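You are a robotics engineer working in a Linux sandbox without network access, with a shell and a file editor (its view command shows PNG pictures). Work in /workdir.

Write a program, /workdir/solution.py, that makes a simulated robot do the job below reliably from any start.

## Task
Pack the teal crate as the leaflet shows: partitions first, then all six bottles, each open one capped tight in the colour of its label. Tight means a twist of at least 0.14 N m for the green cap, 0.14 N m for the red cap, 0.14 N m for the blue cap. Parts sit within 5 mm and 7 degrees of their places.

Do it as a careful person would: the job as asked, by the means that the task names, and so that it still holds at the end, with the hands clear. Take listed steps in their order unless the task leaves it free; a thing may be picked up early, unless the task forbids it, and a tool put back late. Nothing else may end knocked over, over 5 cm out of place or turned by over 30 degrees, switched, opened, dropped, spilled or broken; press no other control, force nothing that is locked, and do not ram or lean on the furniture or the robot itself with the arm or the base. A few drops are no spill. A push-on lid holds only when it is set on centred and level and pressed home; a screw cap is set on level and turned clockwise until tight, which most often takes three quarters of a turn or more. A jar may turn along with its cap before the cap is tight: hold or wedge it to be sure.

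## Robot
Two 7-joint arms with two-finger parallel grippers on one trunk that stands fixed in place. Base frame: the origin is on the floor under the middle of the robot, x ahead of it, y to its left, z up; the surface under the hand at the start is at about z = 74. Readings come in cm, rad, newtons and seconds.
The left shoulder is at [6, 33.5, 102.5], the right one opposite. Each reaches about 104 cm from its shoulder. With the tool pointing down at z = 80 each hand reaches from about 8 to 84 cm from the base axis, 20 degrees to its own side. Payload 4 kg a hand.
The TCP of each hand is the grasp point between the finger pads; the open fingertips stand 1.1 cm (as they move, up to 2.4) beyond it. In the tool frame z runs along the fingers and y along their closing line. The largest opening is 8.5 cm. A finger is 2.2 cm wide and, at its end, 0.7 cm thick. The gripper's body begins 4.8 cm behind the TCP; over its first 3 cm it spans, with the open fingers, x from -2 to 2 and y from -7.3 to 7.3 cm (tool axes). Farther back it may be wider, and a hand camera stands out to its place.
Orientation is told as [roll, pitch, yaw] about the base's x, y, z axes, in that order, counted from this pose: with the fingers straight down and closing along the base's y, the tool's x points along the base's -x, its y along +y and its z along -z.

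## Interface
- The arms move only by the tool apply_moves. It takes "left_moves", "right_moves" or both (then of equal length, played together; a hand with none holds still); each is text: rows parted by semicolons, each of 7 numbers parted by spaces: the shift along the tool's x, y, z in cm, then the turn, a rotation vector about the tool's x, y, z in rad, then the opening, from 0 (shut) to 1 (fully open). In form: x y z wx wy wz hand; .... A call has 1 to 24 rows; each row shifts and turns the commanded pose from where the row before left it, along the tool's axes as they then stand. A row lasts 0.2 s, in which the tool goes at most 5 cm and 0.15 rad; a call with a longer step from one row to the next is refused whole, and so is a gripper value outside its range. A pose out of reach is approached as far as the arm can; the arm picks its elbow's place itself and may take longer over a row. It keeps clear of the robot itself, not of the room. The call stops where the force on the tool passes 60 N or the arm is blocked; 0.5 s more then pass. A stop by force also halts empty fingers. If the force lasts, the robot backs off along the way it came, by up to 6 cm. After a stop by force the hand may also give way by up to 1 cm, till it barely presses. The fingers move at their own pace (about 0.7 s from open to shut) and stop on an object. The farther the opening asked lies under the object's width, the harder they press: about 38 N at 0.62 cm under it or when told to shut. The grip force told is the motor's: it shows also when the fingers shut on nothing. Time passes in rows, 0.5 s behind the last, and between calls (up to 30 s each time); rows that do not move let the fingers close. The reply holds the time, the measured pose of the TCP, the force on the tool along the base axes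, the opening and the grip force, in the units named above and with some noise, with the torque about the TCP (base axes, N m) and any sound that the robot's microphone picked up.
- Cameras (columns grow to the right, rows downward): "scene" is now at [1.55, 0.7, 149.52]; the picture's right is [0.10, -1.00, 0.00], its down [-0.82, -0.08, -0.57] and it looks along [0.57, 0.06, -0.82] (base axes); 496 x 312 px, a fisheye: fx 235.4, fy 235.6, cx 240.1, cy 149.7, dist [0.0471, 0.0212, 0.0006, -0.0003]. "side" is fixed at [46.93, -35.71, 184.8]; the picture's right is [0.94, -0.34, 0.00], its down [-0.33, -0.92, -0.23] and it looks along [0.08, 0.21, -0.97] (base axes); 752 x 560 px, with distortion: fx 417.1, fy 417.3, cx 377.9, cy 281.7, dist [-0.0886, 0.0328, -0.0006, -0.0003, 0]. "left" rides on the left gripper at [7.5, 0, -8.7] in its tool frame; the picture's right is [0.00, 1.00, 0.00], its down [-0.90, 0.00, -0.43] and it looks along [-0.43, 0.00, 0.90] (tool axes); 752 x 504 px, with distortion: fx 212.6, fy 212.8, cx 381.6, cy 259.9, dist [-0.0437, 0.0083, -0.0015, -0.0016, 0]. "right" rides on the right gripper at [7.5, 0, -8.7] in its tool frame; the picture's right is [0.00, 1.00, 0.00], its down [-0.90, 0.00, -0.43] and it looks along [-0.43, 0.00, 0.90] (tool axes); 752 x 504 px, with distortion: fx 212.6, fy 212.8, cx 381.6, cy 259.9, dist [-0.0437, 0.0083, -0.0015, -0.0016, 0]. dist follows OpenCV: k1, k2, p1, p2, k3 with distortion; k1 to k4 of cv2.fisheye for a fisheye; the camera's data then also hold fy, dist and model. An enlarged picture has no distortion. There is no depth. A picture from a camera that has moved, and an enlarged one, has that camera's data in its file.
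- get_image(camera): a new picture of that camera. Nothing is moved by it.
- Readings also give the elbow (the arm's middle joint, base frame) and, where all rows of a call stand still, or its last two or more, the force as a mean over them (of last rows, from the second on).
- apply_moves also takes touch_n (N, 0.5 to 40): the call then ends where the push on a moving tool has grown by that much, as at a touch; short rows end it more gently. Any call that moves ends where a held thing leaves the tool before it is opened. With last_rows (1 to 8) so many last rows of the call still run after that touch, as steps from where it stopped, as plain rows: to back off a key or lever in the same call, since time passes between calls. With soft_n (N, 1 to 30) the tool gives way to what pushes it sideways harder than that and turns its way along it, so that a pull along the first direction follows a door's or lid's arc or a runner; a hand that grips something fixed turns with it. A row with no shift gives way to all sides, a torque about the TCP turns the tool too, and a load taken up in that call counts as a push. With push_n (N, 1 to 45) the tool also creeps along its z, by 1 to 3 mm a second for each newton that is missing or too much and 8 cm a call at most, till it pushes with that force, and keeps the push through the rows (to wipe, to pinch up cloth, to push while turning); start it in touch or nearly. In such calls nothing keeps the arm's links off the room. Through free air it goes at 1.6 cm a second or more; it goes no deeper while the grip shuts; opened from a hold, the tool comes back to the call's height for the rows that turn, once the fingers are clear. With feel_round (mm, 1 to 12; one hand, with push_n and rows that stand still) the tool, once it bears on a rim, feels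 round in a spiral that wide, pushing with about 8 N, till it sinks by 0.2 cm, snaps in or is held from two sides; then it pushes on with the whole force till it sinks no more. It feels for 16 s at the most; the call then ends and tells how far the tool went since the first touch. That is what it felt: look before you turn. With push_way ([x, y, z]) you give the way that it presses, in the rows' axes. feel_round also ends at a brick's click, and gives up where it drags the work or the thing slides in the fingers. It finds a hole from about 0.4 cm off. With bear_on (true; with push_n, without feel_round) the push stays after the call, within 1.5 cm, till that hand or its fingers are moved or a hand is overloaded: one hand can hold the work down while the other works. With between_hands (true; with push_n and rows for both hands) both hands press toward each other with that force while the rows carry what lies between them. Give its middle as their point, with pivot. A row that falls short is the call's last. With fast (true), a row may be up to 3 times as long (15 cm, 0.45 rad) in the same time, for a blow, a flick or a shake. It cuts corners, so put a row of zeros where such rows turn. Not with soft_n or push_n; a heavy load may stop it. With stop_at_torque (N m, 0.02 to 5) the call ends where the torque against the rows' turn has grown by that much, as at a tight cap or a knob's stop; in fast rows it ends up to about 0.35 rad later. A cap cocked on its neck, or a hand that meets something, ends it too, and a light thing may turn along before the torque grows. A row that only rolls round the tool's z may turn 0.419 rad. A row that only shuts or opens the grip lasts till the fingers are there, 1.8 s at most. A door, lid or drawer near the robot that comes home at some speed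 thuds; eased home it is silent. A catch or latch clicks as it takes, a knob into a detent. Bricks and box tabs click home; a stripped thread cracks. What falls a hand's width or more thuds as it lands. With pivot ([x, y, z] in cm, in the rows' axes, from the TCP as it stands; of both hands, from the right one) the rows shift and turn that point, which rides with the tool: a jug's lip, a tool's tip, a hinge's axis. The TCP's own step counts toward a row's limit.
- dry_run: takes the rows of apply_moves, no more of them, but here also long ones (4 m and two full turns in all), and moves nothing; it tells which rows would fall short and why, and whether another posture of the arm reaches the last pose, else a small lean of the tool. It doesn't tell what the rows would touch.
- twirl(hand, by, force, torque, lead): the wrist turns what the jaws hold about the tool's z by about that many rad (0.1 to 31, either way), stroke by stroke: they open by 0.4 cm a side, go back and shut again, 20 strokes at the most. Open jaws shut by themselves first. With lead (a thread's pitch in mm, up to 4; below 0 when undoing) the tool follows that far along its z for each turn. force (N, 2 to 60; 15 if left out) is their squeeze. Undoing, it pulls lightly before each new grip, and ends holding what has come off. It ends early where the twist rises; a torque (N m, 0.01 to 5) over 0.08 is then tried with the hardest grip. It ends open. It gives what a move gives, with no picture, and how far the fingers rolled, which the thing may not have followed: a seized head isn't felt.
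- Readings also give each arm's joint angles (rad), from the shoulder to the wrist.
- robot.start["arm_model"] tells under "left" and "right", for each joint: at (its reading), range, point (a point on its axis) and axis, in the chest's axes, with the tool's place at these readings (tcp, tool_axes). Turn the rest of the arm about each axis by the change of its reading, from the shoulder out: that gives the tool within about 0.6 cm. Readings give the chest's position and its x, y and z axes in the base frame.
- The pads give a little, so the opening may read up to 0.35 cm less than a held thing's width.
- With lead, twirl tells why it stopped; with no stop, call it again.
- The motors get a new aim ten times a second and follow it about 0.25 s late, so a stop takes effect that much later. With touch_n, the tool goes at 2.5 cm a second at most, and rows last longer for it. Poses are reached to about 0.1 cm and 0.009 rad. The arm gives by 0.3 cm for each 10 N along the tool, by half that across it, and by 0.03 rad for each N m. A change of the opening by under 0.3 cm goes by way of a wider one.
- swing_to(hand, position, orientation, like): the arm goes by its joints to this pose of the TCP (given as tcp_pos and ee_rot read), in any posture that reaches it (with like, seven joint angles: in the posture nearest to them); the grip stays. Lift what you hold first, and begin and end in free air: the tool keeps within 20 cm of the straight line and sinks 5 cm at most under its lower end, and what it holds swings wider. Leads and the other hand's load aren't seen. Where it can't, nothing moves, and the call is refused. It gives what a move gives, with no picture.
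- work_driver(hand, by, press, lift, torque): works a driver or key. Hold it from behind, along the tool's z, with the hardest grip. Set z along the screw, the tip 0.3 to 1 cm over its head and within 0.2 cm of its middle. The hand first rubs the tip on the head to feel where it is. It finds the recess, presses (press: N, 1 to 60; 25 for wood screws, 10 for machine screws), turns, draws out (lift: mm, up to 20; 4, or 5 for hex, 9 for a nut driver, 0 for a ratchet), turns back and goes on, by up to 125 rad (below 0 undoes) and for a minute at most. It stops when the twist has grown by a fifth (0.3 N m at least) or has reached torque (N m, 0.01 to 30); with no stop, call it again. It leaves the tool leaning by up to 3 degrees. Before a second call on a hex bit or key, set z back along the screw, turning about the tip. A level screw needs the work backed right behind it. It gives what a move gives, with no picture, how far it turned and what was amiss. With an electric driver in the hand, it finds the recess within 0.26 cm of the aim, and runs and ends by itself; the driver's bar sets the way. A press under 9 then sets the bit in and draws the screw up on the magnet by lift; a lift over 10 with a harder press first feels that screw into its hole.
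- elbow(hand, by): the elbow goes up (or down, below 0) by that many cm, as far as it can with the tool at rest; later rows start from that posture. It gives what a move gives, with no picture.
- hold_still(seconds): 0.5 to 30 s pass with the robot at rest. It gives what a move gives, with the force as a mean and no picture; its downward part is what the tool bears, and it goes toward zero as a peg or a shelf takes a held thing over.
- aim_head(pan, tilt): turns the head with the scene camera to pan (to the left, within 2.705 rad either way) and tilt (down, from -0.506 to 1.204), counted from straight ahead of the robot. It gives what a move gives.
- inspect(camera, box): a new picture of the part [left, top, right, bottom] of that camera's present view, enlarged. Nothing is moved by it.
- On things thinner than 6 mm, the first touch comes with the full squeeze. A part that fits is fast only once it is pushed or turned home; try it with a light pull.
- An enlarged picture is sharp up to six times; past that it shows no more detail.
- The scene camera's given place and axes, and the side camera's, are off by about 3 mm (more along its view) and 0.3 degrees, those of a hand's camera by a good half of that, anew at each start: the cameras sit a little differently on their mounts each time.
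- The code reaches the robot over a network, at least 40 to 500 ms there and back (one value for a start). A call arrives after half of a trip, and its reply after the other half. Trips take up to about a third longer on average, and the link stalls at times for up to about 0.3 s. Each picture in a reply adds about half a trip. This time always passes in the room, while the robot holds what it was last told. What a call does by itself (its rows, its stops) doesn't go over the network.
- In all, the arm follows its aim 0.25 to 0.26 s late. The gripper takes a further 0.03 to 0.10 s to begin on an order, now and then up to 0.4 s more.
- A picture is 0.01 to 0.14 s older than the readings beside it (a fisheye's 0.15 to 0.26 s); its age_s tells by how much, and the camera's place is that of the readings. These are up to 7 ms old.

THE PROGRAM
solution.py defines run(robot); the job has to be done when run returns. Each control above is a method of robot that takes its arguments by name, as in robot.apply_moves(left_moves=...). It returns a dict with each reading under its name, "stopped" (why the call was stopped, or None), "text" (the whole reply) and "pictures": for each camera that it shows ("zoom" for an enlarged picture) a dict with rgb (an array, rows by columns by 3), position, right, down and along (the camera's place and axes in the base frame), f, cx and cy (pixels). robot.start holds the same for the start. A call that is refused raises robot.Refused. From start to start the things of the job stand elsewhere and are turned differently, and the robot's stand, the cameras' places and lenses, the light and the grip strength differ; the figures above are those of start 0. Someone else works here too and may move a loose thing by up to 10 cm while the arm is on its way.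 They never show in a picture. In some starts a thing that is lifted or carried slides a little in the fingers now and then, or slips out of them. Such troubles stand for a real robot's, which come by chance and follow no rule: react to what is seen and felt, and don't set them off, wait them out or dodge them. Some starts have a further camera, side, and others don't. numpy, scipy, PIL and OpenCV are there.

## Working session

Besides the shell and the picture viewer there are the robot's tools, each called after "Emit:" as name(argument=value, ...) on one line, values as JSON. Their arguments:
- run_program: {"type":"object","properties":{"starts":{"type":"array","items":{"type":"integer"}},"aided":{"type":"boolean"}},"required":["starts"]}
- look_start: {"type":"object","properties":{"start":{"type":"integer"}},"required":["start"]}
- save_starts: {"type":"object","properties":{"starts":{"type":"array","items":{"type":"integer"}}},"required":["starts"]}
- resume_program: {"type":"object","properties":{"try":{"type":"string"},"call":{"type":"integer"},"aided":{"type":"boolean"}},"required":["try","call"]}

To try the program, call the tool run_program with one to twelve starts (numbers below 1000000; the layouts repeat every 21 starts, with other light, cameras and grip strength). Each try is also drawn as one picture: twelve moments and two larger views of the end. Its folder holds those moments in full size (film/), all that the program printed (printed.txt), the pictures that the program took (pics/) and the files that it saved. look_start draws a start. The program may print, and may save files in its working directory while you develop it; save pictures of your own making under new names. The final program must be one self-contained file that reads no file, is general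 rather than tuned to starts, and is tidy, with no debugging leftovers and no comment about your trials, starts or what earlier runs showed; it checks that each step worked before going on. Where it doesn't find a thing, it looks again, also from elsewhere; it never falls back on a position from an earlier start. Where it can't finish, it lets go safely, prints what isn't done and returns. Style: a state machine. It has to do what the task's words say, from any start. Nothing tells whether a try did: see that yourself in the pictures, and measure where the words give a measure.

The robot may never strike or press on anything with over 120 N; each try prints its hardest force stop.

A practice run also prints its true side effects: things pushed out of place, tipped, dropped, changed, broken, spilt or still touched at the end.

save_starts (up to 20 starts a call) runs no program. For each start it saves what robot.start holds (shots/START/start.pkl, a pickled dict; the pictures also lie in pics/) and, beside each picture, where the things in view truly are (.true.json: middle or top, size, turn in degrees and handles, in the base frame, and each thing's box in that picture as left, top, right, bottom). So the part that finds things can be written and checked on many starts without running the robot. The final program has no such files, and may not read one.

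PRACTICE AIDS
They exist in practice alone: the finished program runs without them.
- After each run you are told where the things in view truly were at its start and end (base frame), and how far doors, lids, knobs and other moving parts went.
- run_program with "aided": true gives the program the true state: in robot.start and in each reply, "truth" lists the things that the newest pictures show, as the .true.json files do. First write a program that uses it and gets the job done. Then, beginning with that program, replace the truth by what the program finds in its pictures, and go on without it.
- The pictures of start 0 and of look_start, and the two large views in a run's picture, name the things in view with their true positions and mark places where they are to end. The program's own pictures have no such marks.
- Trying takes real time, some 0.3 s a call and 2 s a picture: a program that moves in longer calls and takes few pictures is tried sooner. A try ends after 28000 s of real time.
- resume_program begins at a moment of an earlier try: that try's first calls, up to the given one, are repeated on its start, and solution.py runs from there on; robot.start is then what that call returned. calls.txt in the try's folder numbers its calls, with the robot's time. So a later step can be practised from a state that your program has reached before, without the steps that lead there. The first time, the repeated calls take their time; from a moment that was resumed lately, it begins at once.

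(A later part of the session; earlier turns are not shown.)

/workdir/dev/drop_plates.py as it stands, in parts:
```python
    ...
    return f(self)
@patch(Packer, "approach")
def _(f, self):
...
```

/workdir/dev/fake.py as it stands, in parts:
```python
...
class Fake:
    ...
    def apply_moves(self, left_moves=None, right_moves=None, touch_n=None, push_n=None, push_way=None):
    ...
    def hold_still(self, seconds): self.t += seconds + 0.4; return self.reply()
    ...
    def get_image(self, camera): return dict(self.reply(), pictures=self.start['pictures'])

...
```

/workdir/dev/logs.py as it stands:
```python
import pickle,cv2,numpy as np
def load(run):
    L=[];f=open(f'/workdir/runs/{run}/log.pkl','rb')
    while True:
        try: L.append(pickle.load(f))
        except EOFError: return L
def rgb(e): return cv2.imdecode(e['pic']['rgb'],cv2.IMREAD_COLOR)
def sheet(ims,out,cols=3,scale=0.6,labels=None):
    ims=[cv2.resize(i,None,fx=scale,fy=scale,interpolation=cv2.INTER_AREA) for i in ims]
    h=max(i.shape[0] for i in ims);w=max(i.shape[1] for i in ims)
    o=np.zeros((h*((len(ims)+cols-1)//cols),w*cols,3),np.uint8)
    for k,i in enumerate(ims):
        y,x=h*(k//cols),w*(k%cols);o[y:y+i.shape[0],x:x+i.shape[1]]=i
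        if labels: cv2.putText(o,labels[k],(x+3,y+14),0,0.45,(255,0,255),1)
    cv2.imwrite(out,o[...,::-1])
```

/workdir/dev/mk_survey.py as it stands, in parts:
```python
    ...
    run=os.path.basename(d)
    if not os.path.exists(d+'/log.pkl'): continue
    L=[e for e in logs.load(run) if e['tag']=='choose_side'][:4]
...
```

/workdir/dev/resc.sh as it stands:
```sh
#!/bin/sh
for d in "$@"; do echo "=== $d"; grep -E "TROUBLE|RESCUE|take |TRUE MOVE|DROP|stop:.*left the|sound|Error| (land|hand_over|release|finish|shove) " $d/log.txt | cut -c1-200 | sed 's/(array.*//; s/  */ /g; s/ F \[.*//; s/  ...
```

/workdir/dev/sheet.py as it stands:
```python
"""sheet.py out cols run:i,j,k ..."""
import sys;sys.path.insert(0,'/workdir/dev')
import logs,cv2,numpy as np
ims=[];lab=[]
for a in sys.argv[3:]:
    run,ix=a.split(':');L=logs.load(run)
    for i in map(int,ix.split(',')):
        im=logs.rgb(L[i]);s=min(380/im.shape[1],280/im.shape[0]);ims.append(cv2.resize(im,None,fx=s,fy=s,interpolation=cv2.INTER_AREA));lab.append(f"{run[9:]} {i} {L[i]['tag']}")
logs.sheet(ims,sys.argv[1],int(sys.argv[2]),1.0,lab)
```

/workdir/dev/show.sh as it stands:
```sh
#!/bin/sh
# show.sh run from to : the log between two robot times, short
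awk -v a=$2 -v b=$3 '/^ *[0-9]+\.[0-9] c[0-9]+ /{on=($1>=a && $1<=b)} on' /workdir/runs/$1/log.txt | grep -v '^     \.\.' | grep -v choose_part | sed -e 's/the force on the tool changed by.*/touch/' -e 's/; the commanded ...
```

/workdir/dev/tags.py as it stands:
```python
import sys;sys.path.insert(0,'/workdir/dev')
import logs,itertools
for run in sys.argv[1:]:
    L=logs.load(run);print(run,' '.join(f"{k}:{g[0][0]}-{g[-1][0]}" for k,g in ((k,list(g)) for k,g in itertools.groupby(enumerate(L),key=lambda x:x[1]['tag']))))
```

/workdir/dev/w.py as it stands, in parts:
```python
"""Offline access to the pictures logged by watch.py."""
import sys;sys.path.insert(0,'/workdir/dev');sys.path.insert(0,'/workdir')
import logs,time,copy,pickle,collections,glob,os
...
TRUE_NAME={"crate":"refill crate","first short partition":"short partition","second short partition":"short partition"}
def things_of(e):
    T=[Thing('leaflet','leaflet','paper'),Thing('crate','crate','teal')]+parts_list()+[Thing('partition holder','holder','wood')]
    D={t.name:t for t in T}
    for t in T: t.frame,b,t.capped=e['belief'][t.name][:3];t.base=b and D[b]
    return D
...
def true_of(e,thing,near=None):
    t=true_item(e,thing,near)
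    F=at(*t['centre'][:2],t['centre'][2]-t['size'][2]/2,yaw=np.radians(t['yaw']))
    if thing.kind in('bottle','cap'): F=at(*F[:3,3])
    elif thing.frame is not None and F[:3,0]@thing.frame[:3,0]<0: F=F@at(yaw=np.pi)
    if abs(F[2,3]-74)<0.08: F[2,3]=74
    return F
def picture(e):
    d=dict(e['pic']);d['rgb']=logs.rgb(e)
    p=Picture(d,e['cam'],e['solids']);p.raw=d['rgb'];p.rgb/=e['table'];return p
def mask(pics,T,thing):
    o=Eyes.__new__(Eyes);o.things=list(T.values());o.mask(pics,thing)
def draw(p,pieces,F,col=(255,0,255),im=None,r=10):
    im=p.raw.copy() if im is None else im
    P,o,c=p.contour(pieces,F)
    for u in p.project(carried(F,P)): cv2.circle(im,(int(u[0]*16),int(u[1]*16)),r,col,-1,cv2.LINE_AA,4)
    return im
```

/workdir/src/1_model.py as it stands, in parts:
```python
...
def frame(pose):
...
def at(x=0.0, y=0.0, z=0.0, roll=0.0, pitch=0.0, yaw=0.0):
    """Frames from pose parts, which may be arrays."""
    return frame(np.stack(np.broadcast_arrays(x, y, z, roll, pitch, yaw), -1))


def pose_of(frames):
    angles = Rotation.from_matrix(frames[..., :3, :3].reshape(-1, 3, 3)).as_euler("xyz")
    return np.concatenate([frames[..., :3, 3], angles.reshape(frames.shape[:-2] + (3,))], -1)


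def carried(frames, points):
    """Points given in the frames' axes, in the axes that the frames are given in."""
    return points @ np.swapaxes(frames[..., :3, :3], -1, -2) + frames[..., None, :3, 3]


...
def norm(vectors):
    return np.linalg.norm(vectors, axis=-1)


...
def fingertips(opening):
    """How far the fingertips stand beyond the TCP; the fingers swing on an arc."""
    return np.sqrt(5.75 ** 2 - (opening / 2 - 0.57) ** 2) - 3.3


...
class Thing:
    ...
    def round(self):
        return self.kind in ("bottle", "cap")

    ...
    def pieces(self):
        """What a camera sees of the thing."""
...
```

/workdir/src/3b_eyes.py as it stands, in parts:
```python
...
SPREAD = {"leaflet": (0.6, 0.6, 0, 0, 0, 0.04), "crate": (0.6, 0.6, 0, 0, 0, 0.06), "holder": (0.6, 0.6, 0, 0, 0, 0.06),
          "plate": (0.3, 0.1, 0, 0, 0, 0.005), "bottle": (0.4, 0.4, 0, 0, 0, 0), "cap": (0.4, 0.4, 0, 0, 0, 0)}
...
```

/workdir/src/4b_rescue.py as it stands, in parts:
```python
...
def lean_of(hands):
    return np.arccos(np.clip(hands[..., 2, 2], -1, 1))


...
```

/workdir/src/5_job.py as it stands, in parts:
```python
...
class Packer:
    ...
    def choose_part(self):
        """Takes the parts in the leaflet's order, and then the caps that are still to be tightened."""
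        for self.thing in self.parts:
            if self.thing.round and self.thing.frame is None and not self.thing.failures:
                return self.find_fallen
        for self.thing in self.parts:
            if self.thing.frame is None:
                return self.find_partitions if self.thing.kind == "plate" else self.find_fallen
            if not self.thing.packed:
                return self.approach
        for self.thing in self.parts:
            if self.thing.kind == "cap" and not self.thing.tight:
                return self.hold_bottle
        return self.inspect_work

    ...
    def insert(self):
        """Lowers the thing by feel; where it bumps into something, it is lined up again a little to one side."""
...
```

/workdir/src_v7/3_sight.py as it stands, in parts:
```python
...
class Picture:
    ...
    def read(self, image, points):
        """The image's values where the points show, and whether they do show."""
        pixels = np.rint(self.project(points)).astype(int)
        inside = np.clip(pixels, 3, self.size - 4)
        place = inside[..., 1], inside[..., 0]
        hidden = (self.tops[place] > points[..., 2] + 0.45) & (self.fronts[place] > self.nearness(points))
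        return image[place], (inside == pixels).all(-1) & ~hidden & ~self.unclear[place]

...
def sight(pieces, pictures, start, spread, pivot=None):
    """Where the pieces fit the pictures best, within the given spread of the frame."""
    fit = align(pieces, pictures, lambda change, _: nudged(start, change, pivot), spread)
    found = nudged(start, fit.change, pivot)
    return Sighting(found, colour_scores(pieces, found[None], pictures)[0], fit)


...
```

```bash
cd /workdir; sh dev/resc.sh runs/027_start170 runs/027_start172 runs/027_start176 runs/027_start189  runs/027_start190 | cut -c1-170 | grep -v "on purpose"
```

```text
=== runs/027_start170
 DROP long partition at [71.51 12.97 83.17] carry
 RESCUE [72.28 15.31 79.03] tilt 0 cost 0.7 pick left w0.3 lean 15 at [-0.42 0. 5.98] land left at [-0.42 0. 5.98] None
 take left w 0.29 for 0.3
 283.1 c98 land [long partition]
 312.6 c114 release [long partition]
 DROP first short partition at [65.11 -1.61 82.96] carry
 RESCUE [65.21 2.96 83.26] tilt 19 cost 3.4 pick left w0.3 lean 5 at [3.12 0. 5.98] land left at [3.12 0. 5.98] None
 take left w 0.3 for 0.3
 486.1 c183 land [first short partition]
 515.4 c201 release [first short partition]
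 DROP second short partition at [70.82 8.36 83.11] carry
 619.2 c248 shove [second short partition]
 RESCUE-SHOVE [74.08 11.72 75.52] tilt 117 left cost 30.4 top False by [3.8 3.98]
 684.3 c266 shove [second short partition]
 RESCUE-SHOVE [76.22 11.75 74.15] tilt 90 left cost 25.1 top True by [0.93 3.89]
 743.3 c284 shove [second short partition]
 RESCUE-SHOVE [77.17 15.11 74.15] tilt 90 left cost 25.2 top True by [0.98 3.88]
 804.2 c302 shove [second short partition]
 RESCUE-SHOVE [77.9 18.03 74.15] tilt 90 left cost 25.2 top True by [-1.02 -3.87]
 864.5 c320 shove [second short partition]
 RESCUE-SHOVE [77.1 14.68 74.15] tilt 90 left cost 25.2 top True by [0.94 3.89]
 929.6 c338 shove [second short partition]
 RESCUE-SHOVE [77.79 17.53 74.15] tilt 90 left cost 25.2 top True by [-0.98 -3.88]
 996.1 c356 shove [second short partition]
 RESCUE-SHOVE [77.13 14.66 74.15] tilt 90 left cost 25.3 top True by [0.97 3.88]
 1066.1 c374 shove [second short partition]
 RESCUE-SHOVE [77.93 17.57 74.15] tilt 90 left cost 25.3 top True by [-1. -3.87]
 1132.2 c392 shove [second short partition]
 RESCUE-SHOVE [77.14 14.39 74.15] tilt 90 left cost 25.3 top True by [-1.05 -3.86]
 1173.5 c399 finish [second short partition]
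=== runs/027_start172
 DROP long partition at [69.74 18.53 83. ] carry
 RESCUE [72.01 23.25 78.94] tilt 0 cost 1.5 pick left w0.3 lean 0 at [-2.7 0. 6.03] land left at [-2.7 0. 6.03] None
 take left w 0.32 for 0.3
 303.8 c122 land [long partition]
 333.1 c137 release [long partition]
 DROP first short partition at [60.41 19.1 82.92] carry
 RESCUE [61.87 19.25 74.15] tilt 90 cost 13.7 pick left w5.85 lean 0 at [ 2.7 -1.65 3. ] land right at [-2.7 0. 6.03] 
 take left w 6.01 for 5.85
 458.3 c199 hand_over [first short partition]
 take right w 0.28 for 0.3
 496.1 c213 land [first short partition]
 526.2 c230 release [first short partition]
 DROP second short partition at [69.37 20.59 83.01] carry
 TROUBLE the second short partition is not where it was
 647.0 c293 shove [second short partition]
 RESCUE-SHOVE [66. 22.87 75.57] tilt 117 left cost 12.3 top False by [ 2.29 -5. ]
 711.0 c311 shove [second short partition]
 RESCUE-SHOVE [65.82 22.7 75.54] tilt 117 left cost 12.5 top False by [ 2.75 -4.76]
 776.0 c329 shove [second short partition]
 RESCUE-SHOVE [65.62 22.54 75.53] tilt 117 left cost 12.8 top False by [ 3.06 -4.57]
 844.4 c347 shove [second short partition]
 RESCUE-SHOVE [65.53 22.43 75.51] tilt 116 left cost 12.9 top False by [ 3.31 -4.39]
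 918.1 c365 shove [second short partition]
 RESCUE-SHOVE [65.5 22.4 75.51] tilt 116 left cost 12.8 top False by [ 3.31 -4.39]
 991.6 c383 shove [second short partition]
 RESCUE-SHOVE [65.5 22.41 75.53] tilt 117 left cost 12.0 top False by [ 3.31 -4.39]
 1054.0 c401 shove [second short partition]
 RESCUE-SHOVE [65.54 22.42 75.51] tilt 116 left cost 13.3 top False by [ 3.31 -4.39]
 1126.8 c419 shove [second short partition]
 RESCUE-SHOVE [65.5 22.41 75.52] tilt 116 left cost 12.0 top False by [ 3.31 -4.39]
 1160.1 c426 finish [second short partition]
=== runs/027_start176
 DROP long partition at [73.94 21.06 82.98] carry
 232.3 c86 shove [long partition]
 RESCUE-SHOVE [81.16 28.9 75.35] tilt 113 left cost 15.5 top True by [-4.16 -6.83]
 292.1 c104 shove [long partition]
 RESCUE-SHOVE [79.94 27.98 75.42] tilt 115 left cost 15.1 top True by [-4.27 -6.77]
 378.4 c130 shove [long partition]
 RESCUE-SHOVE [76.06 23.16 75.54] tilt 117 left cost 19.0 top False by [4.94 2.42]
 RESCUE [77.99 22.29 74.15] tilt 90 cost 14.0 pick left w5.85 lean 0 at [ 6.3 -1.65 3. ] land right at [-0.42 0. 5.98] 
 take left w 6.01 for 5.85
 468.7 c162 hand_over [long partition]
 stop: 166 stopped (left hand): the held thing left the tool
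 sound: ['heard: thud']
 TROUBLE the left arm did not end its swing
 TRUE MOVE blue cap [[51.8, 3.6, 74.8]] -> [52.3, 2.5, 74.8] tilt 1 yaw 109.0
 TROUBLE it is nowhere to be seen
 RESCUE [50. -3.98 75.13] tilt 89 cost 11.6 pick right w5.85 lean 7 at [-2.7 0.65 3. ] land left at [2.7 0. 6.03] 
 take right w 6.02 for 5.85
 652.0 c238 hand_over [long partition]
 take left w 0.33 for 0.3
 710.7 c255 land [long partition]
 752.7 c275 release [long partition]
 DROP first short partition at [69.69 7.65 83.09] carry
 890.7 c340 shove [first short partition]
 RESCUE-SHOVE [70.37 13.27 76.49] tilt 37 None
 TROUBLE no hand can take it
 1020.7 c376 shove [first short partition]
 RESCUE-SHOVE [70.34 13.34 76.54] tilt 36 None
 TROUBLE no hand can take it
 1184.9 c418 shove [first short partition]
 RESCUE-SHOVE [70.34 13.32 76.51] tilt 36 None
 TROUBLE no hand can take it
 1315.2 c454 shove [first short partition]
 RESCUE-SHOVE [70.34 13.34 76.52] tilt 36 None
 TROUBLE no hand can take it
 1439.9 c490 shove [first short partition]
 RESCUE-SHOVE [70.39 13.44 76.57] tilt 35 None
 TROUBLE no hand can take it
 1573.8 c526 shove [first short partition]
 RESCUE-SHOVE [70.34 13.36 76.53] tilt 36 None
 TROUBLE no hand can take it
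 1702.7 c562 shove [first short partition]
 RESCUE-SHOVE [70.36 13.36 76.52] tilt 36 None
 TROUBLE no hand can take it
 1833.2 c598 shove [first short partition]
 RESCUE-SHOVE [70.34 13.35 76.52] tilt 36 None
 TROUBLE no hand can take it
 1968.7 c634 shove [first short partition]
 RESCUE-SHOVE [70.35 13.31 76.53] tilt 36 None
 TROUBLE no hand can take it
 1968.7 c634 finish [first short partition]
=== runs/027_start189
 DROP long partition at [68.55 15.53 83.13] carry
 RESCUE [73.88 19.37 77.73] tilt 46 cost 13.3 pick left w0.3 lean 48 at [5.88 0. 5.98] land left at [5.88 0. 5.98] None
 TROUBLE the long partition is not where it was
 RESCUE [73.82 19.35 77.84] tilt 46 cost 13.8 pick right w0.3 lean 48 at [5.88 0. 5.98] land right at [5.88 0. 5.98] None
 TROUBLE the long partition is not where it was
 RESCUE [73.84 19.35 77.82] tilt 46 cost 13.7 pick right w0.3 lean 48 at [-5.88 0. 5.98] land right at [-5.88 0. 5.98] None
 TROUBLE the fingers met something on the way down
 561.0 c227 shove [long partition]
 RESCUE-SHOVE [74.39 19.51 77.95] tilt 41 left cost 28.6 top False by [ 1.89 -5.17]
 TRUE MOVE short partition [[68.1, 19.7, 77.6], [72.8, 17.1, 77.6]] -> [68.3, 18.9, 77.6] tilt 0 yaw -71.0
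 TRUE MOVE short partition [[68.1, 19.7, 77.6], [72.8, 17.1, 77.6]] -> [73.0, 16.2, 77.6] tilt 6 yaw -71.0
 TRUE MOVE partition holder [[72.3, 19.1, 75.0]] -> [72.6, 18.3, 75.0] tilt 0 yaw -71.0
 RESCUE [76.9 18.02 77.55] tilt 6 cost 2.4 pick left w0.3 lean 16 at [0.42 0. 5.98] land left at [0.42 0. 5.98] None
 take left w 0.27 for 0.3
 670.0 c261 land [long partition]
 697.6 c278 release [long partition]
 DROP first short partition at [67.52 11.32 82.99] carry
 TROUBLE it is nowhere to be seen
 1656.1 c653 finish [first short partition]
=== runs/027_start190
 TROUBLE its pictures from the left hand do not agree
 DROP long partition at [66.35 23.87 83.12] carry
 337.1 c145 release [long partition]
 DROP first short partition at [55.47 13.31 83.02] carry
 sound: ['heard: thud']
 RESCUE [57.08 18.2 74.15] tilt 90 cost 13.6 pick left w5.85 lean 0 at [-2.7 1.65 3. ] land right at [2.7 0. 6.03] 
 take left w 6.0 for 5.85
 473.8 c213 hand_over [first short partition]
 stop: 225 stopped in row 1 (left hand): the held thing left the tool
 sound: ['heard: thud']
 take right w 0.0 for 0.3
 TROUBLE the fingers of the right hand shut to 0.0 cm
 TROUBLE it is nowhere to be seen
 1583.9 c585 finish [first short partition]
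```

```bash
cd /workdir && sh dev/resc.sh runs/027_start191 runs/027_start192 runs/027_start196 | cut -c1-170 | grep -v "on purpose"; python dev/tags.py 027_start170 027_start172 027_start176 027_start189 027_start190 027_start192 027_start196| sed 's/recover/R/g; s/find_partitions/P/g; s/find_fallen/F/g; s/approach/A/g; s/survey.*choose_side:[0-9-]*//' | cut -c1-600
```

```text
=== runs/027_start191
 DROP long partition at [72.61 16.87 83.12] carry
 291.0 c103 release [long partition]
 DROP first short partition at [65.41 9.64 83.03] carry
 TROUBLE the first short partition is not where it was
 514.2 c203 release [first short partition]
 DROP second short partition at [69.25 8.74 83.13] carry
 631.9 c252 shove [second short partition]
 RESCUE-SHOVE [68.51 12.53 78.99] tilt 0 left cost 17.6 top False by [-0.17 14.5 ]
 RESCUE [64.39 15.29 76.15] tilt 90 cost 15.8 pick left w5.85 lean 0 at [-2.7 -1.65 3. ] land right at [2.7 0. 6.03] 
 take left w 6.04 for 5.85
 765.0 c283 hand_over [second short partition]
 stop: 287 stopped (left hand): the held thing left the tool
 sound: ['heard: thud, thud']
 TROUBLE the left arm did not end its swing
 850.4 c309 shove [second short partition]
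 RESCUE-SHOVE [84.82 25.22 74.15] tilt 90 left cost 16.1 top True by [-6.39 4.81]
 RESCUE [80.85 28.29 74.15] tilt 90 cost 19.9 pick left w5.85 lean 20 at [-0.67 -1.9 3. ] land right at [3.12 0. 5.98] 
 take left w 6.01 for 5.85
 965.2 c339 hand_over [second short partition]
 take right w 0.3 for 0.3
 1024.0 c357 land [second short partition]
 1054.1 c371 release [second short partition]
 1060.3 c376 finish [ketchup bottle]
=== runs/027_start192
 DROP long partition at [70.42 7.97 83.11] carry
 RESCUE [60.3 64.71 95.08] tilt 88 cost 7.6 pick left w0.3 lean 32 at [-4.12 0. 5.22] land right at [2.28 0. 5.98] 
 TROUBLE the long partition is not where it was
 RESCUE [60.74 64.86 95.94] tilt 87 cost 7.0 pick left w0.3 lean 31 at [4.12 0. 5.22] land right at [-0.42 0. 5.98] 
 TROUBLE the long partition is not where it was
 RESCUE [57.3 69.62 96.38] tilt 57 cost 2.7 pick left w0.3 lean 49 at [0.42 0. 5.98] land left at [0.42 0. 5.98] None
 TROUBLE the long partition is not where it was
 RESCUE [57.76 70.06 97.13] tilt 84 cost 10.8 pick left w5.85 lean 22 at [3.37 0.9 3. ] land right at [-0.42 0. 5.98] 
 RESCUE [56.52 68.95 97.57] tilt 83 cost 10.8 pick left w5.85 lean 21 at [3.37 0.9 3. ] land right at [-0.42 0. 5.98] 
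 RESCUE [55.88 68.5 98.14] tilt 86 cost 12.0 pick left w5.85 lean 5 at [2.7 0.65 3. ] land right at [-2.7 0. 6.03] 
 RESCUE [54.17 67.38 98.43] tilt 84 cost 10.7 pick left w5.85 lean 21 at [3.37 0.9 3. ] land right at [-0.42 0. 5.98] 
 take left w 0.02 for 5.85
 TROUBLE the fingers of the left hand shut to 0.02 cm
 RESCUE [58.78 65.2 90.41] tilt 97 cost 6.8 pick left w0.3 lean 61 at [1.54 0. 5.56] land left at [1.54 0. 5.56] None
 TROUBLE the long partition is not where it was
 RESCUE [60.67 63.95 93.66] tilt 90 cost 7.7 pick left w0.3 lean 40 at [-7.72 0. 2.42] land right at [0. 0. 6.03] 
 TROUBLE the long partition is not where it was
 RESCUE [61. 64.71 96.62] tilt 88 cost 4.8 pick left w0.3 lean 59 at [-0.82 0. 5.82] land left at [-0.82 0. 5.82] None
 TROUBLE the long partition is not where it was
 RESCUE [60.32 64.7 92.88] tilt 94 cost 9.3 pick left w0.3 lean 45 at [4.12 0. 5.22] land right at [-0.42 0. 5.98] 
 TROUBLE the long partition is not where it was
 RESCUE [60.22 65.14 96. ] tilt 87 cost 4.5 pick left w0.3 lean 57 at [1.88 0. 5.82] land left at [1.88 0. 5.82] None
 TROUBLE the long partition is not where it was
 1085.6 c432 finish [long partition]
=== runs/027_start196
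 DROP long partition at [78. 26.75 83.02] carry
 269.6 c100 shove [long partition]
 RESCUE-SHOVE [78.8 29.36 77.76] tilt 134 left cost 32.3 top False by [ 1.69 -5.23]
 351.5 c118 shove [long partition]
 RESCUE-SHOVE [80.86 25.65 77.58] tilt 0 None
 TROUBLE no hand can take it
 TROUBLE it does not go into its place
 TRUE MOVE short partition [[72.5, 31.3, 77.6], [76.6, 27.5, 77.6]] -> [75.8, 27.5, 77.6] tilt 6 yaw -87.0
 TROUBLE it does not go into its place
 1543.7 c939 shove [long partition]
 RESCUE-SHOVE [79.81 23. 77.6 ] tilt 0 left cost 28.2 top False by [ -3.18 -14.15]
 1577.1 c947 finish [long partition]
027_start170  P:19-20 A:21-23 grasp:24-24 carry:25-26 R:27-30 P:31-32 F:33-39 A:40-41 grasp:42-42 carry:43-44 line_up:45-48 release:49-50 A:51-53 grasp:54-54 carry:55-56 R:57-60 look_in_crate:61-63 P:64-65 F:66-72 A:73-74 grasp:75-75 carry:76-77 line_up:78-81 release:82-83 A:84-86 grasp:87-87 carry:88-89 R:90-93 P:94-95 F:96-158
027_start172  P:19-20 A:21-23 grasp:24-24 carry:25-26 R:27-30 P:31-32 F:33-47 A:48-49 grasp:50-50 carry:51-52 line_up:53-56 release:57-58 A:59-61 grasp:62-62 carry:63-64 R:65-68 P:69-70 F:71-77 A:78-79 grasp:80-80 hand_over:81-81 carry:82-83 line_up:84-87 release:88-89 A:90-92 grasp:93-93 carry:94-95 R:96-99 P:100-101 A:102-105 R:106-109 P:110-111 F:112-167
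027_start176  P:19-20 A:21-23 grasp:24-24 carry:25-26 R:27-30 P:31-32 F:33-64 A:65-66 grasp:67-67 R:68-71 F:72-83 R:84-87 P:88-89 F:90-96 A:97-98 grasp:99-99 hand_over:100-100 carry:101-102 line_up:103-106 release:107-108 A:109-111 grasp:112-112 carry:113-114 R:115-118 look_in_crate:119-121 P:122-123 F:124-135 R:136-139 P:140-141 F:142-153 R:154-157 P:158-159 F:160-174 R:175-178 P:179-180 F:181-192 R:193-196 P:197-198 F:199-210 R:211-214 P:215-216 F:217-228 R:229-232 P:233-234 F:235-246 R:247-250 P:251-252 F:253-264 R:265-268 P:269-270 F:271-282
027_start189  P:19-20 A:21-23 grasp:24-24 carry:25-26 R:27-30 P:31-32 F:33-42 A:43-44 grasp:45-46 R:47-50 P:51-52 F:53-65 A:66-67 grasp:68-69 R:70-73 P:74-75 F:76-85 A:86-87 grasp:88-88 R:89-92 P:93-94 F:95-113 A:114-115 grasp:116-116 carry:117-118 line_up:119-122 release:123-124 A:125-127 grasp:128-128 carry:129-130 R:131-134 P:135-136 F:137-148 R:149-152 P:153-154 F:155-166 R:167-170 P:171-172 F:173-184 R:185-188 P:189-190 F:191-202 R:203-206 P:207-208 F:209-220 R:221-224 P:225-226 F:227-238 R:239-242 P:243-244 F:245-256 R:257-260 P:261-262 F:263-274 R:275-278 P:279-280 F:281-292
027_start190  P:37-38 A:39-41 grasp:42-42 carry:43-44 R:45-48 P:49-50 A:51-53 grasp:54-54 carry:55-56 line_up:57-60 release:61-62 A:63-65 grasp:66-66 carry:67-68 R:69-72 P:73-74 F:75-81 A:82-83 grasp:84-84 hand_over:85-85 R:86-89 P:90-91 F:92-106 R:107-110 P:111-112 F:113-127 R:128-131 P:132-133 F:134-148 R:149-152 P:153-154 F:155-169 R:170-173 P:174-175 F:176-187 R:188-191 P:192-193 F:194-208 R:209-212 P:213-214 F:215-229 R:230-233 P:234-235 F:236-250
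027_start192  P:19-20 A:21-23 grasp:24-24 carry:25-26 R:27-30 P:31-32 F:33-43 A:44-45 grasp:46-47 R:48-51 P:52-53 F:54-63 A:64-65 grasp:66-67 R:68-71 P:72-73 F:74-85 A:86-87 grasp:88-89 R:90-93 P:94-95 F:96-105 A:106-107 grasp:108-108 A:109-110 grasp:111-111 A:112-113 grasp:114-114 A:115-116 grasp:117-117 R:118-121 P:122-123 F:124-133 A:134-135 grasp:136-137 R:138-141 P:142-143 F:144-154 A:155-156 grasp:157-158 R:159-162 P:163-164 F:165-174 A:175-176 grasp:177-178 R:179-182 P:183-184 F:185-194 A:195-196 grasp:197-198 R:199-202 P:203-204 F:205-214 A:215-216 grasp:217-218
027_start196  P:19-20 A:21-23 grasp:24-24 carry:25-26 R:27-30 P:31-32 F:33-51 R:52-55 P:56-57 A:58-60 grasp:61-61 carry:62-63 line_up:64-95 R:96-99 P:100-101 A:102-104 grasp:105-105 carry:106-107 line_up:108-139 R:140-143 P:144-145 A:146-148 grasp:149-149 carry:150-151 line_up:152-183 R:184-187 P:188-189 A:190-192 grasp:193-193 carry:194-195 line_up:196-227 R:228-231 P:232-233 A:234-236 grasp:237-237 carry:238-239 line_up:240-271 R:272-275 P:276-277 A:278-280 grasp:281-281 carry:282-283 line_up:284-315 R:316-319 P:320-321 F:322-328
```

```bash
cd /workdir && python dev/sheet.py tmp/a.png 4 027_start170:100,110,157 027_start172:116,117,165 027_start176:133,134,135 027_start189:135,136,138 027_start192:31,32,34,41 027_start196:57,64,66,67
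```

```text
(no output)
```

View /workdir/tmp/a.png

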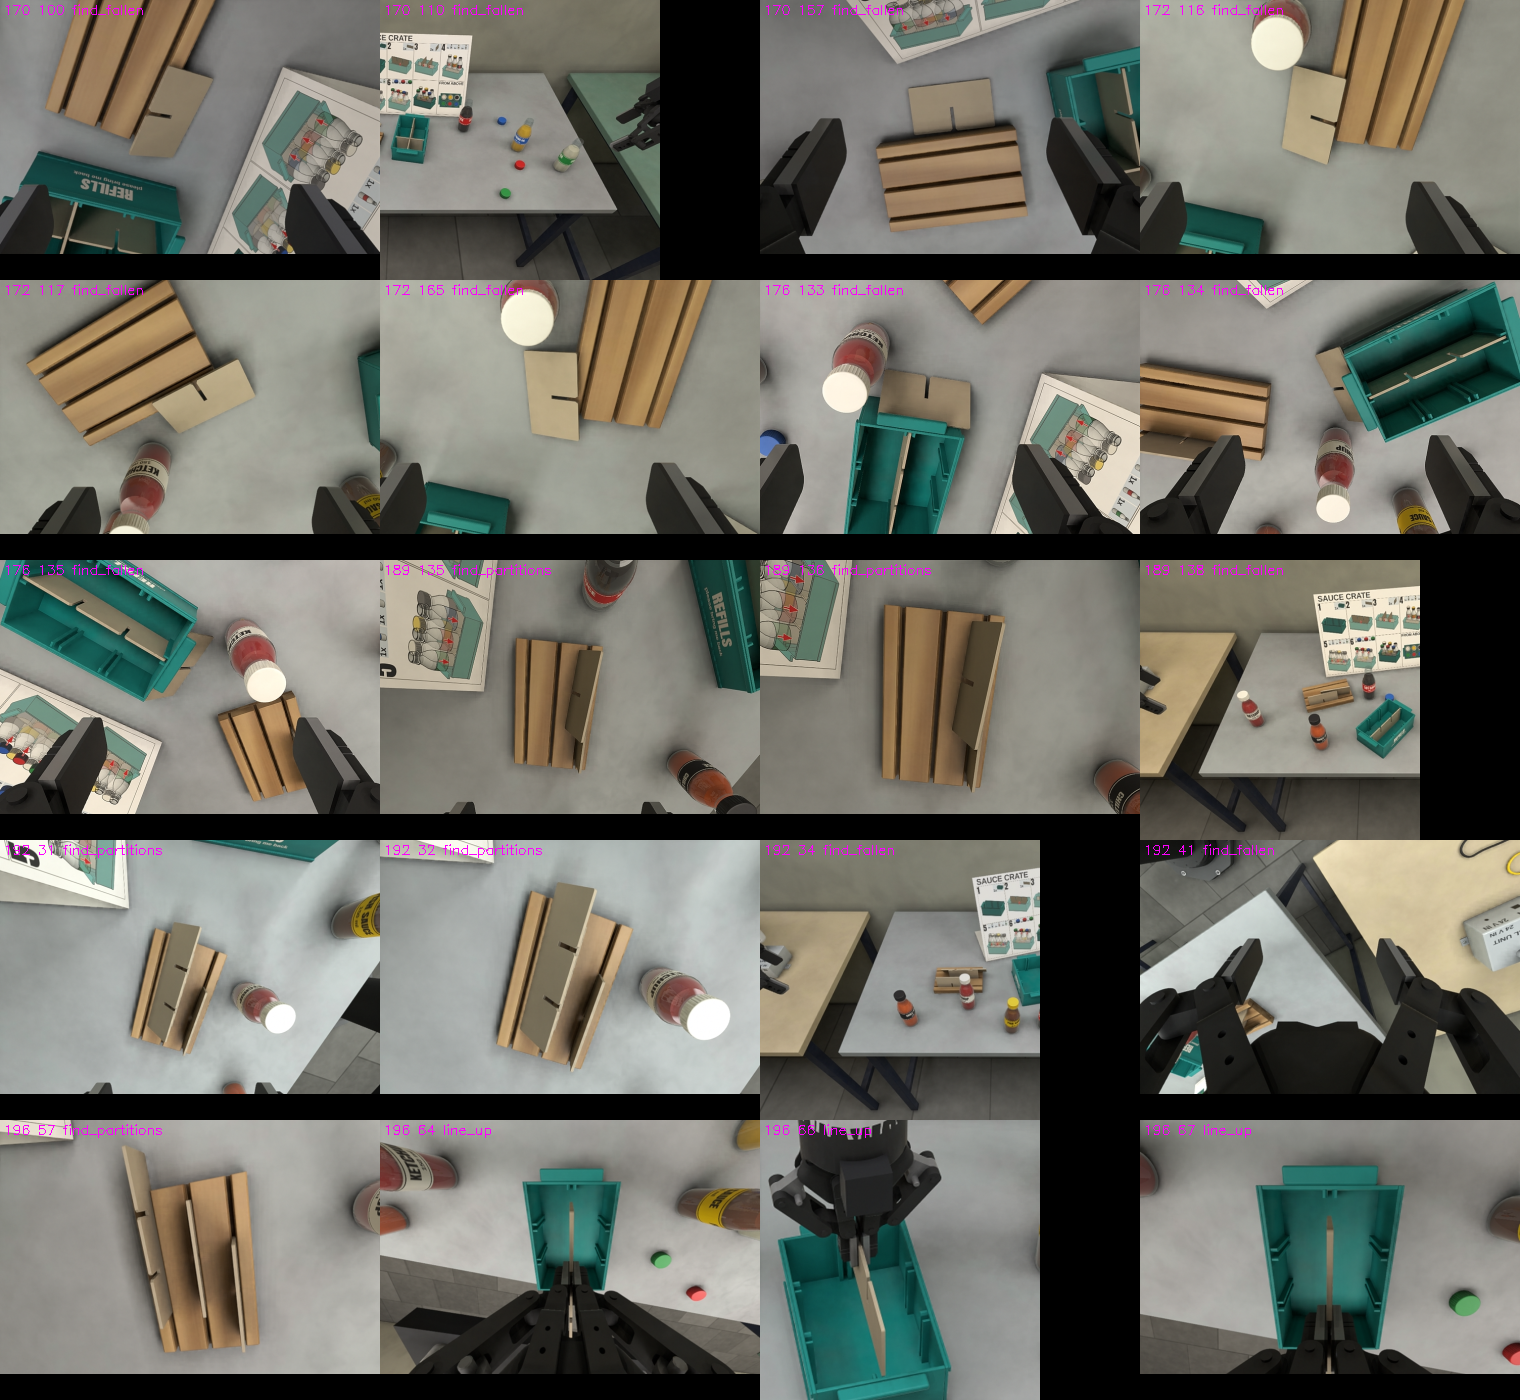

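```bash
cd /workdir && cat > dev/t4.py <<'EOF'
import sys;sys.path.insert(0,'/workdir/dev')
from w import *
for d in sorted(glob.glob('/workdir/runs/02[2-7]_*')):
    run=os.path.basename(d)
    if not os.path.exists(d+'/log.pkl') or 'w5.85' not in open(d+'/log.txt').read(): continue
    for i,e in enumerate(logs.load(run)):
        if e['tag']=='hand_over' and 'partition' in e['name']:
            for h,(pose,w,load,hold) in e['hands'].items():
                if load and w>5:
                    F=frame(pose)@np.linalg.inv(hold);mid=(F@at(z=3))[:3,3]
                    c=[t for t in e['truth'] if t['name']==TRUE_NAME.get(load,load)]
                    t=min(c,key=lambda t:norm(np.subtract(t['centre'],mid)))
                    loc=np.linalg.inv(frame(pose))
                    print(run,i,h,'w',w,'plan',carried(loc,mid[None])[0],'true',carried(loc,np.array([t['centre']]))[0],'tips',round(fingertips(5.85),2),'tilt',t['tilt'],round(np.degrees(lean_of(F))))
EOF
python dev/t4.py; sh dev/show.sh 027_start190 455 500; sh dev/show.sh 027_start172 640 715 | grep -v see#; sh dev/show.sh 027_start190 0 100 | grep -v "bottle\|cap"
```

```text
023_start127 65 left w 5.99 plan [ 6.3  -0.   -0.65] true [ 6.4   0.01 -1.07] tips 1.95 tilt 59 60
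023_start132 103 left w 5.99 plan [ 6.03 -0.   -3.8 ] true [ 6.27 -0.03 -4.01] tips 1.95 tilt 43 43
023_start133 79 left w 5.99 plan [-2.7   0.   -0.65] true [-2.47 -0.02 -0.77] tips 1.95 tilt 68 68
026_start169 55 left w 5.98 plan [ 3.6   0.   -0.65] true [ 3.66  0.04 -0.83] tips 1.95 tilt 51 51
026_start171 67 left w 6.0 plan [-3.6   0.   -1.65] true [-3.58 -0.04 -1.73] tips 1.95 tilt 68 68
026_start173 67 left w 5.99 plan [-2.7  -0.   -1.65] true [-2.63  0.02 -1.74] tips 1.95 tilt 51 51
026_start175 80 left w 5.98 plan [ 2.7  -0.   -1.65] true [ 3.    0.03 -1.76] tips 1.95 tilt 60 59
026_start175 111 left w 6.02 plan [ 3.6   0.   -1.65] true [ 3.75 -0.03 -1.7 ] tips 1.95 tilt 51 51
026_start176 43 left w 6.02 plan [-5.89  0.   -4.18] true [-5.77  0.01 -4.24] tips 1.95 tilt 53 54
026_start177 66 left w 5.98 plan [-6.3   0.   -1.65] true [-6.26  0.07 -1.75] tips 1.95 tilt 58 58
026_start177 113 left w 6.03 plan [-2.7  -0.   -1.65] true [-2.58  0.   -1.84] tips 1.95 tilt 68 68
026_start178 109 left w 5.98 plan [-2.7   0.   -1.65] true [-2.7  -0.07 -1.75] tips 1.95 tilt 47 47
027_start168 67 left w 5.98 plan [ 0.03 -0.   -2.02] true [ 0.11  0.06 -2.16] tips 1.95 tilt 43 43
027_start168 98 left w 6.02 plan [-0.03  0.   -2.02] true [ 0.07 -0.04 -2.25] tips 1.95 tilt 42 42
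027_start172 81 left w 6.01 plan [-2.7  -0.   -1.65] true [-2.73 -0.04 -1.9 ] tips 1.95 tilt 68 68
027_start176 100 right w 6.02 plan [-2.7   0.   -0.65] true [-2.89  0.02 -0.62] tips 1.95 tilt 72 72
027_start190 85 left w 6.0 plan [-2.7  -0.   -1.65] true [-2.72 -0.06 -2.01] tips 1.95 tilt 63 64
027_start191 141 left w 6.01 plan [ 0.03  0.   -2.02] true [ 0.   -0.01 -2.09] tips 1.95 tilt 55 55
027_start193 44 left w 6.0 plan [ 6.23 -0.   -3.24] true [ 6.42  0.01 -3.28] tips 1.95 tilt 51 51
027_start193 117 left w 6.02 plan [ 2.7   0.   -1.65] true [ 2.88  0.   -1.77] tips 1.95 tilt 51 51
027_start194 46 right w 6.01 plan [ 6.23  0.   -3.24] true [ 6.37  0.03 -3.53] tips 1.95 tilt 50 50
027_start194 84 left w 6.01 plan [-2.7   0.   -1.65] true [-2.74 -0.01 -1.74] tips 1.95 tilt 52 52
027_start195 92 right w 6.01 plan [-3.6   0.   -1.65] true [-3.6   0.05 -1.76] tips 1.95 tilt 31 31
 467.6 c211 lift_fallen [first short partition] real 739
 473.8 c213 hand_over [first short partition] real 744
 see#85 first short partition: ok 0.28=0.74*0.39 n70 [ 46.59 4.85 112.19 -0.26] t63 err [-0.05 0.06 0.05] yaw 1.3 TILT 63
 move done off [ 0.08 -0.07 0.07 0. -0. -0. ] F [-0.6 0.2 -0.3] T [ 0.01 -0.04 -0.01] w 1.7
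 stop: 225 stopped in row 1 (left hand): the held thing left the tool
 sound: ['heard: thud']
 move stopped off [-0.1 0.03 0.02 -0. 0. 0. ] F [ 0.1 0.1 -0.7] T [0. 0.01 0. ] w 1.7
 sound: ['heard: thud']
 take right w 0.0 for 0.3 F [ 0. 0.2 -0.3]
 TROUBLE the fingers of the right hand shut to 0.0 cm
 647.0 c293 approach [second short partition] real 1077
 647.0 c293 shove [second short partition] real 1077
 RESCUE-SHOVE [66. 22.87 75.57] tilt 117 left cost 12.3 top False by [ 2.29 -5. ]
 move done off [-0.02 0.14 -0.02 -0. 0. 0. ] F [0.8 0.4 0. ] T [0.01 0. 0. ] w 0.0
 move done off [-0.02 -0.08 -0.09 -0. 0. 0. ] F [-0.3 -0.1 -0.2] T [-0.02 -0.02 0. ] w 0.0
 689.4 c300 find_fallen [second short partition] real 1122
 711.0 c311 approach [second short partition] real 1158
 711.0 c311 shove [second short partition] real 1158
 RESCUE-SHOVE [65.82 22.7 75.54] tilt 117 left cost 12.5 top False by [ 2.75 -4.76]
 move done off [-0.06 0.1 -0.1 0. -0. -0. ] F [ 0.1 0.1 -0.3] T [ 0.01 -0.04 0.01] w 0.0
 move done off [ 0.05 -0.03 0.02 0. -0. -0. ] F [-0.6 0.5 0.4] T [0.01 0.04 0.03] w 0.0
 0.0 c2 survey [crate] real 5
 see#3 leaflet: ok 0.28=0.76*0.36 n293 [82.1 0.37 74. -1.48] t0 
 see#3 crate: ok 0.37=0.73*0.51 n325 [56.81 4.14 74. -3.01] t0 err [1.11 0.64 0. ] yaw -0.4
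 see#3 partition holder: ok 0.29=0.87*0.34 n143 [65.2 28.13 74. -1.35] t0 err [-0.1 0.03 0. ] yaw 0.8 (old)
 26.1 c8 calibrate [crate] real 58
 see#4 crate: ok 0.22=0.79*0.27 n213 [56.96 3.63 74. -3.01] t0 err [1.26 0.13 0. ] yaw -0.5
 TROUBLE its pictures from the left hand do not agree
 62.8 c21 recover [crate] real 107
 65.0 c23 survey [crate] real 109
 see#12 leaflet: ok 0.29=0.83*0.35 n291 [82.91 0.68 74. -1.51] t0 
 see#12 crate: ok 0.39=0.75*0.52 n314 [56.81 4.13 74. -3.01] t0 err [1.11 0.63 0. ] yaw -0.5
 see#12 partition holder: ok 0.25=0.85*0.29 n144 [65.76 28.57 74. -1.26] t0 err [0.46 0.47 0. ] yaw 6.1 (old)
 76.1 c28 calibrate [crate] real 140
 see#13 crate: ok 0.22=0.79*0.27 n214 [56.96 3.61 74. -3.01] t0 err [1.26 0.11 0. ] yaw -0.5
 TROUBLE its pictures from the left hand do not agree
```

```bash
cd /workdir && sh dev/show.sh 027_start190 100 200 | grep -v "bottle\|cap" | head -20; cat > dev/t5.py <<'EOF'
import sys;sys.path.insert(0,'/workdir/dev')
from w import *
L=logs.load('027_start190');ims=[]
for i in (0,1,4,5):
    e=L[i];p=picture(e);T=things_of(L[6]);c=T['crate']
    im=draw(p,c.pieces(),c.frame,r=14);Ft=true_of(e,c);im=draw(p,c.pieces(),Ft,(255,255,0),im,r=14);ims.append(im)
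    mask([p],T,c)
    for F in (c.frame,Ft):
        s=sight(c.pieces(),[p],F,np.array(SPREAD['crate'])*0.5);print(i,pose_of(s.frame),round(s.colour,2),round(s.fit.quality,2))
logs.sheet([cv2.resize(im,None,fx=640/im.shape[1],fy=640/im.shape[1]) for im in ims],'tmp/a.png',2,1.0,list('0145'))
EOF
python dev/t5.py
```

```text
 111.9 c41 recover [crate] real 186
 114.0 c43 survey [crate] real 188
 see#21 leaflet: ok 0.28=0.82*0.34 n293 [82.89 0.65 74. -1.5 ] t0 
 see#21 crate: ok 0.42=0.77*0.54 n299 [56.79 4.14 74. -3.01] t0 err [1.09 0.64 0. ] yaw -0.2
 see#21 partition holder: ok 0.29=0.86*0.34 n143 [65.21 28.11 74. -1.35] t0 err [-0.09 0.01 0. ] yaw 0.5 (old)
 125.1 c48 calibrate [crate] real 217
 see#22 crate: ok 0.48=0.93*0.52 n225 [55.66 3.47 74. -3.01] t0 err [-0.04 -0.03 0. ] yaw -0.4
 cal left [ 0.04 0.03 -0.13] [ 0.09 0.07 -0.02] err [0.02 0.03 0. ] yaw -0.4
 see#27 crate: ok 0.49=0.89*0.55 n215 [55.4 3.38 74. -3.01] t0 err [-0.3 -0.12 0. ] yaw -0.3
 cal right [ 0. 0.13 -0.03] [-0.05 -0.38 -0.2 ] err [-0.02 0.03 0. ] yaw -0.3
 cal head [-0.95 -0.65 0. ]
0 [56.81  4.14 74.    0.    0.   -3.01] 0.63 0.79
0 [55.58  4.   74.    0.    0.   -3.01] 0.58 0.36
1 [56.8   4.21 74.    0.    0.   -3.01] 0.9 0.81
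1 [55.56  4.06 74.    0.    0.   -3.01] 0.81 0.46
4 [56.96  3.63 74.    0.    0.   -3.01] 0.79 0.28
4 [55.68  3.45 74.    0.    0.   -3.01] 0.93 0.55
5 [56.95  3.61 74.    0.    0.   -3.01] 0.79 0.22
5 [55.69  3.44 74.    0.    0.   -3.01] 0.91 0.42
```

View /workdir/tmp/a.png

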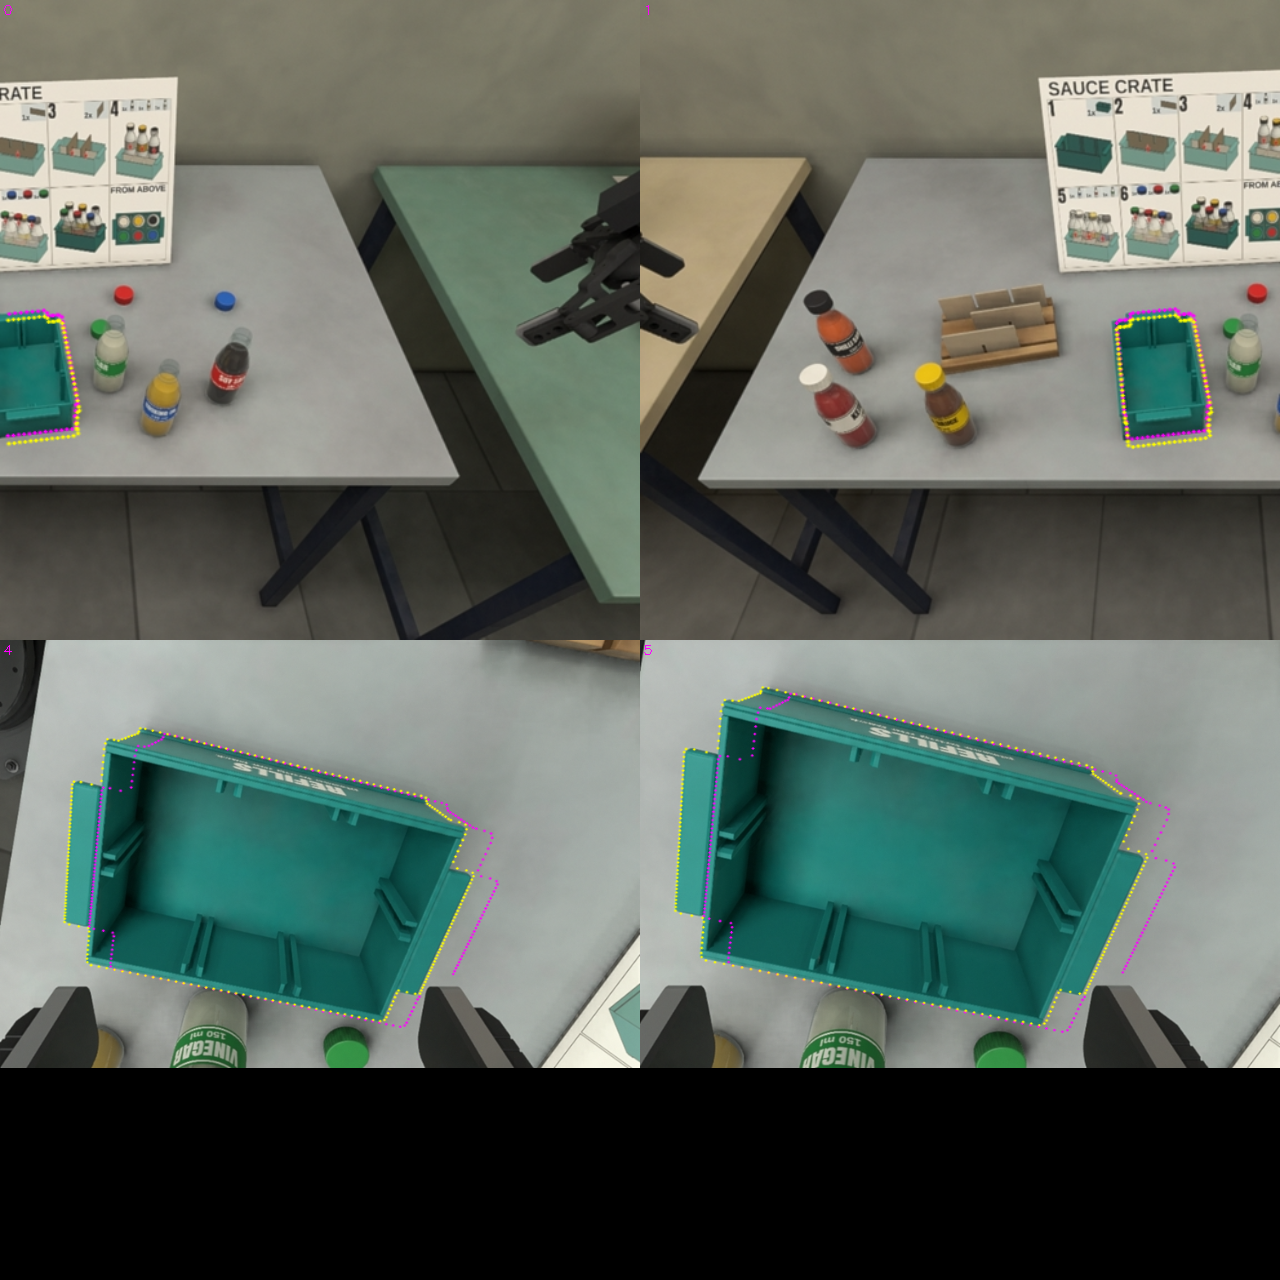

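```bash
cd /workdir && sed -n 205,214p runs/027_start190/calls.txt | cut -c1-200; cat > solution.py <<'EOF'
import numpy as np
from scipy.spatial.transform import Rotation
def run(robot):
    def rows(row, n, w): return robot.apply_moves(left_moves=";".join([" ".join(map(str, row)) + f" {w/8.5:.4f}"] * n))
    def look(tag):
        r = robot.get_image(camera="left"); p = np.array(r["left_tcp_pos"]); R = Rotation.from_euler("xyz", r["left_ee_rot"]).as_matrix()
        c = min([t for t in r["truth"] if t["name"] == "short partition"], key=lambda t: np.linalg.norm(t["centre"] - p))
        print(tag, r["time_s"], ((c["centre"] - p) @ R).round(2), r["left_grip_width"], r["left_gripper_force"], r["left_ft_force"])
    for w in (5.85, 5.7, 0):
        look("before")
        rows([0] * 6, 1, w); look(f"shut {w}")
        rows([0, 0, -0.6, 0, 0, 0], 10, w); look("up")
        for k in range(3):
            robot.hold_still(seconds=15); look("hold")
        rows([0, 0, 0.6, 0, 0, 0], 10, w); rows([0] * 6, 1, 7.25)
EOF
```

```text
205 460.7 s hold_still
206 461.6 s apply_moves
207 462.8 s hold_still
208 463.6 s apply_moves
209 464.8 s hold_still
210 465.7 s apply_moves
211 467.6 s apply_moves
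212 471.9 s apply_moves
213 473.8 s apply_moves
214 475.3 s apply_moves
```

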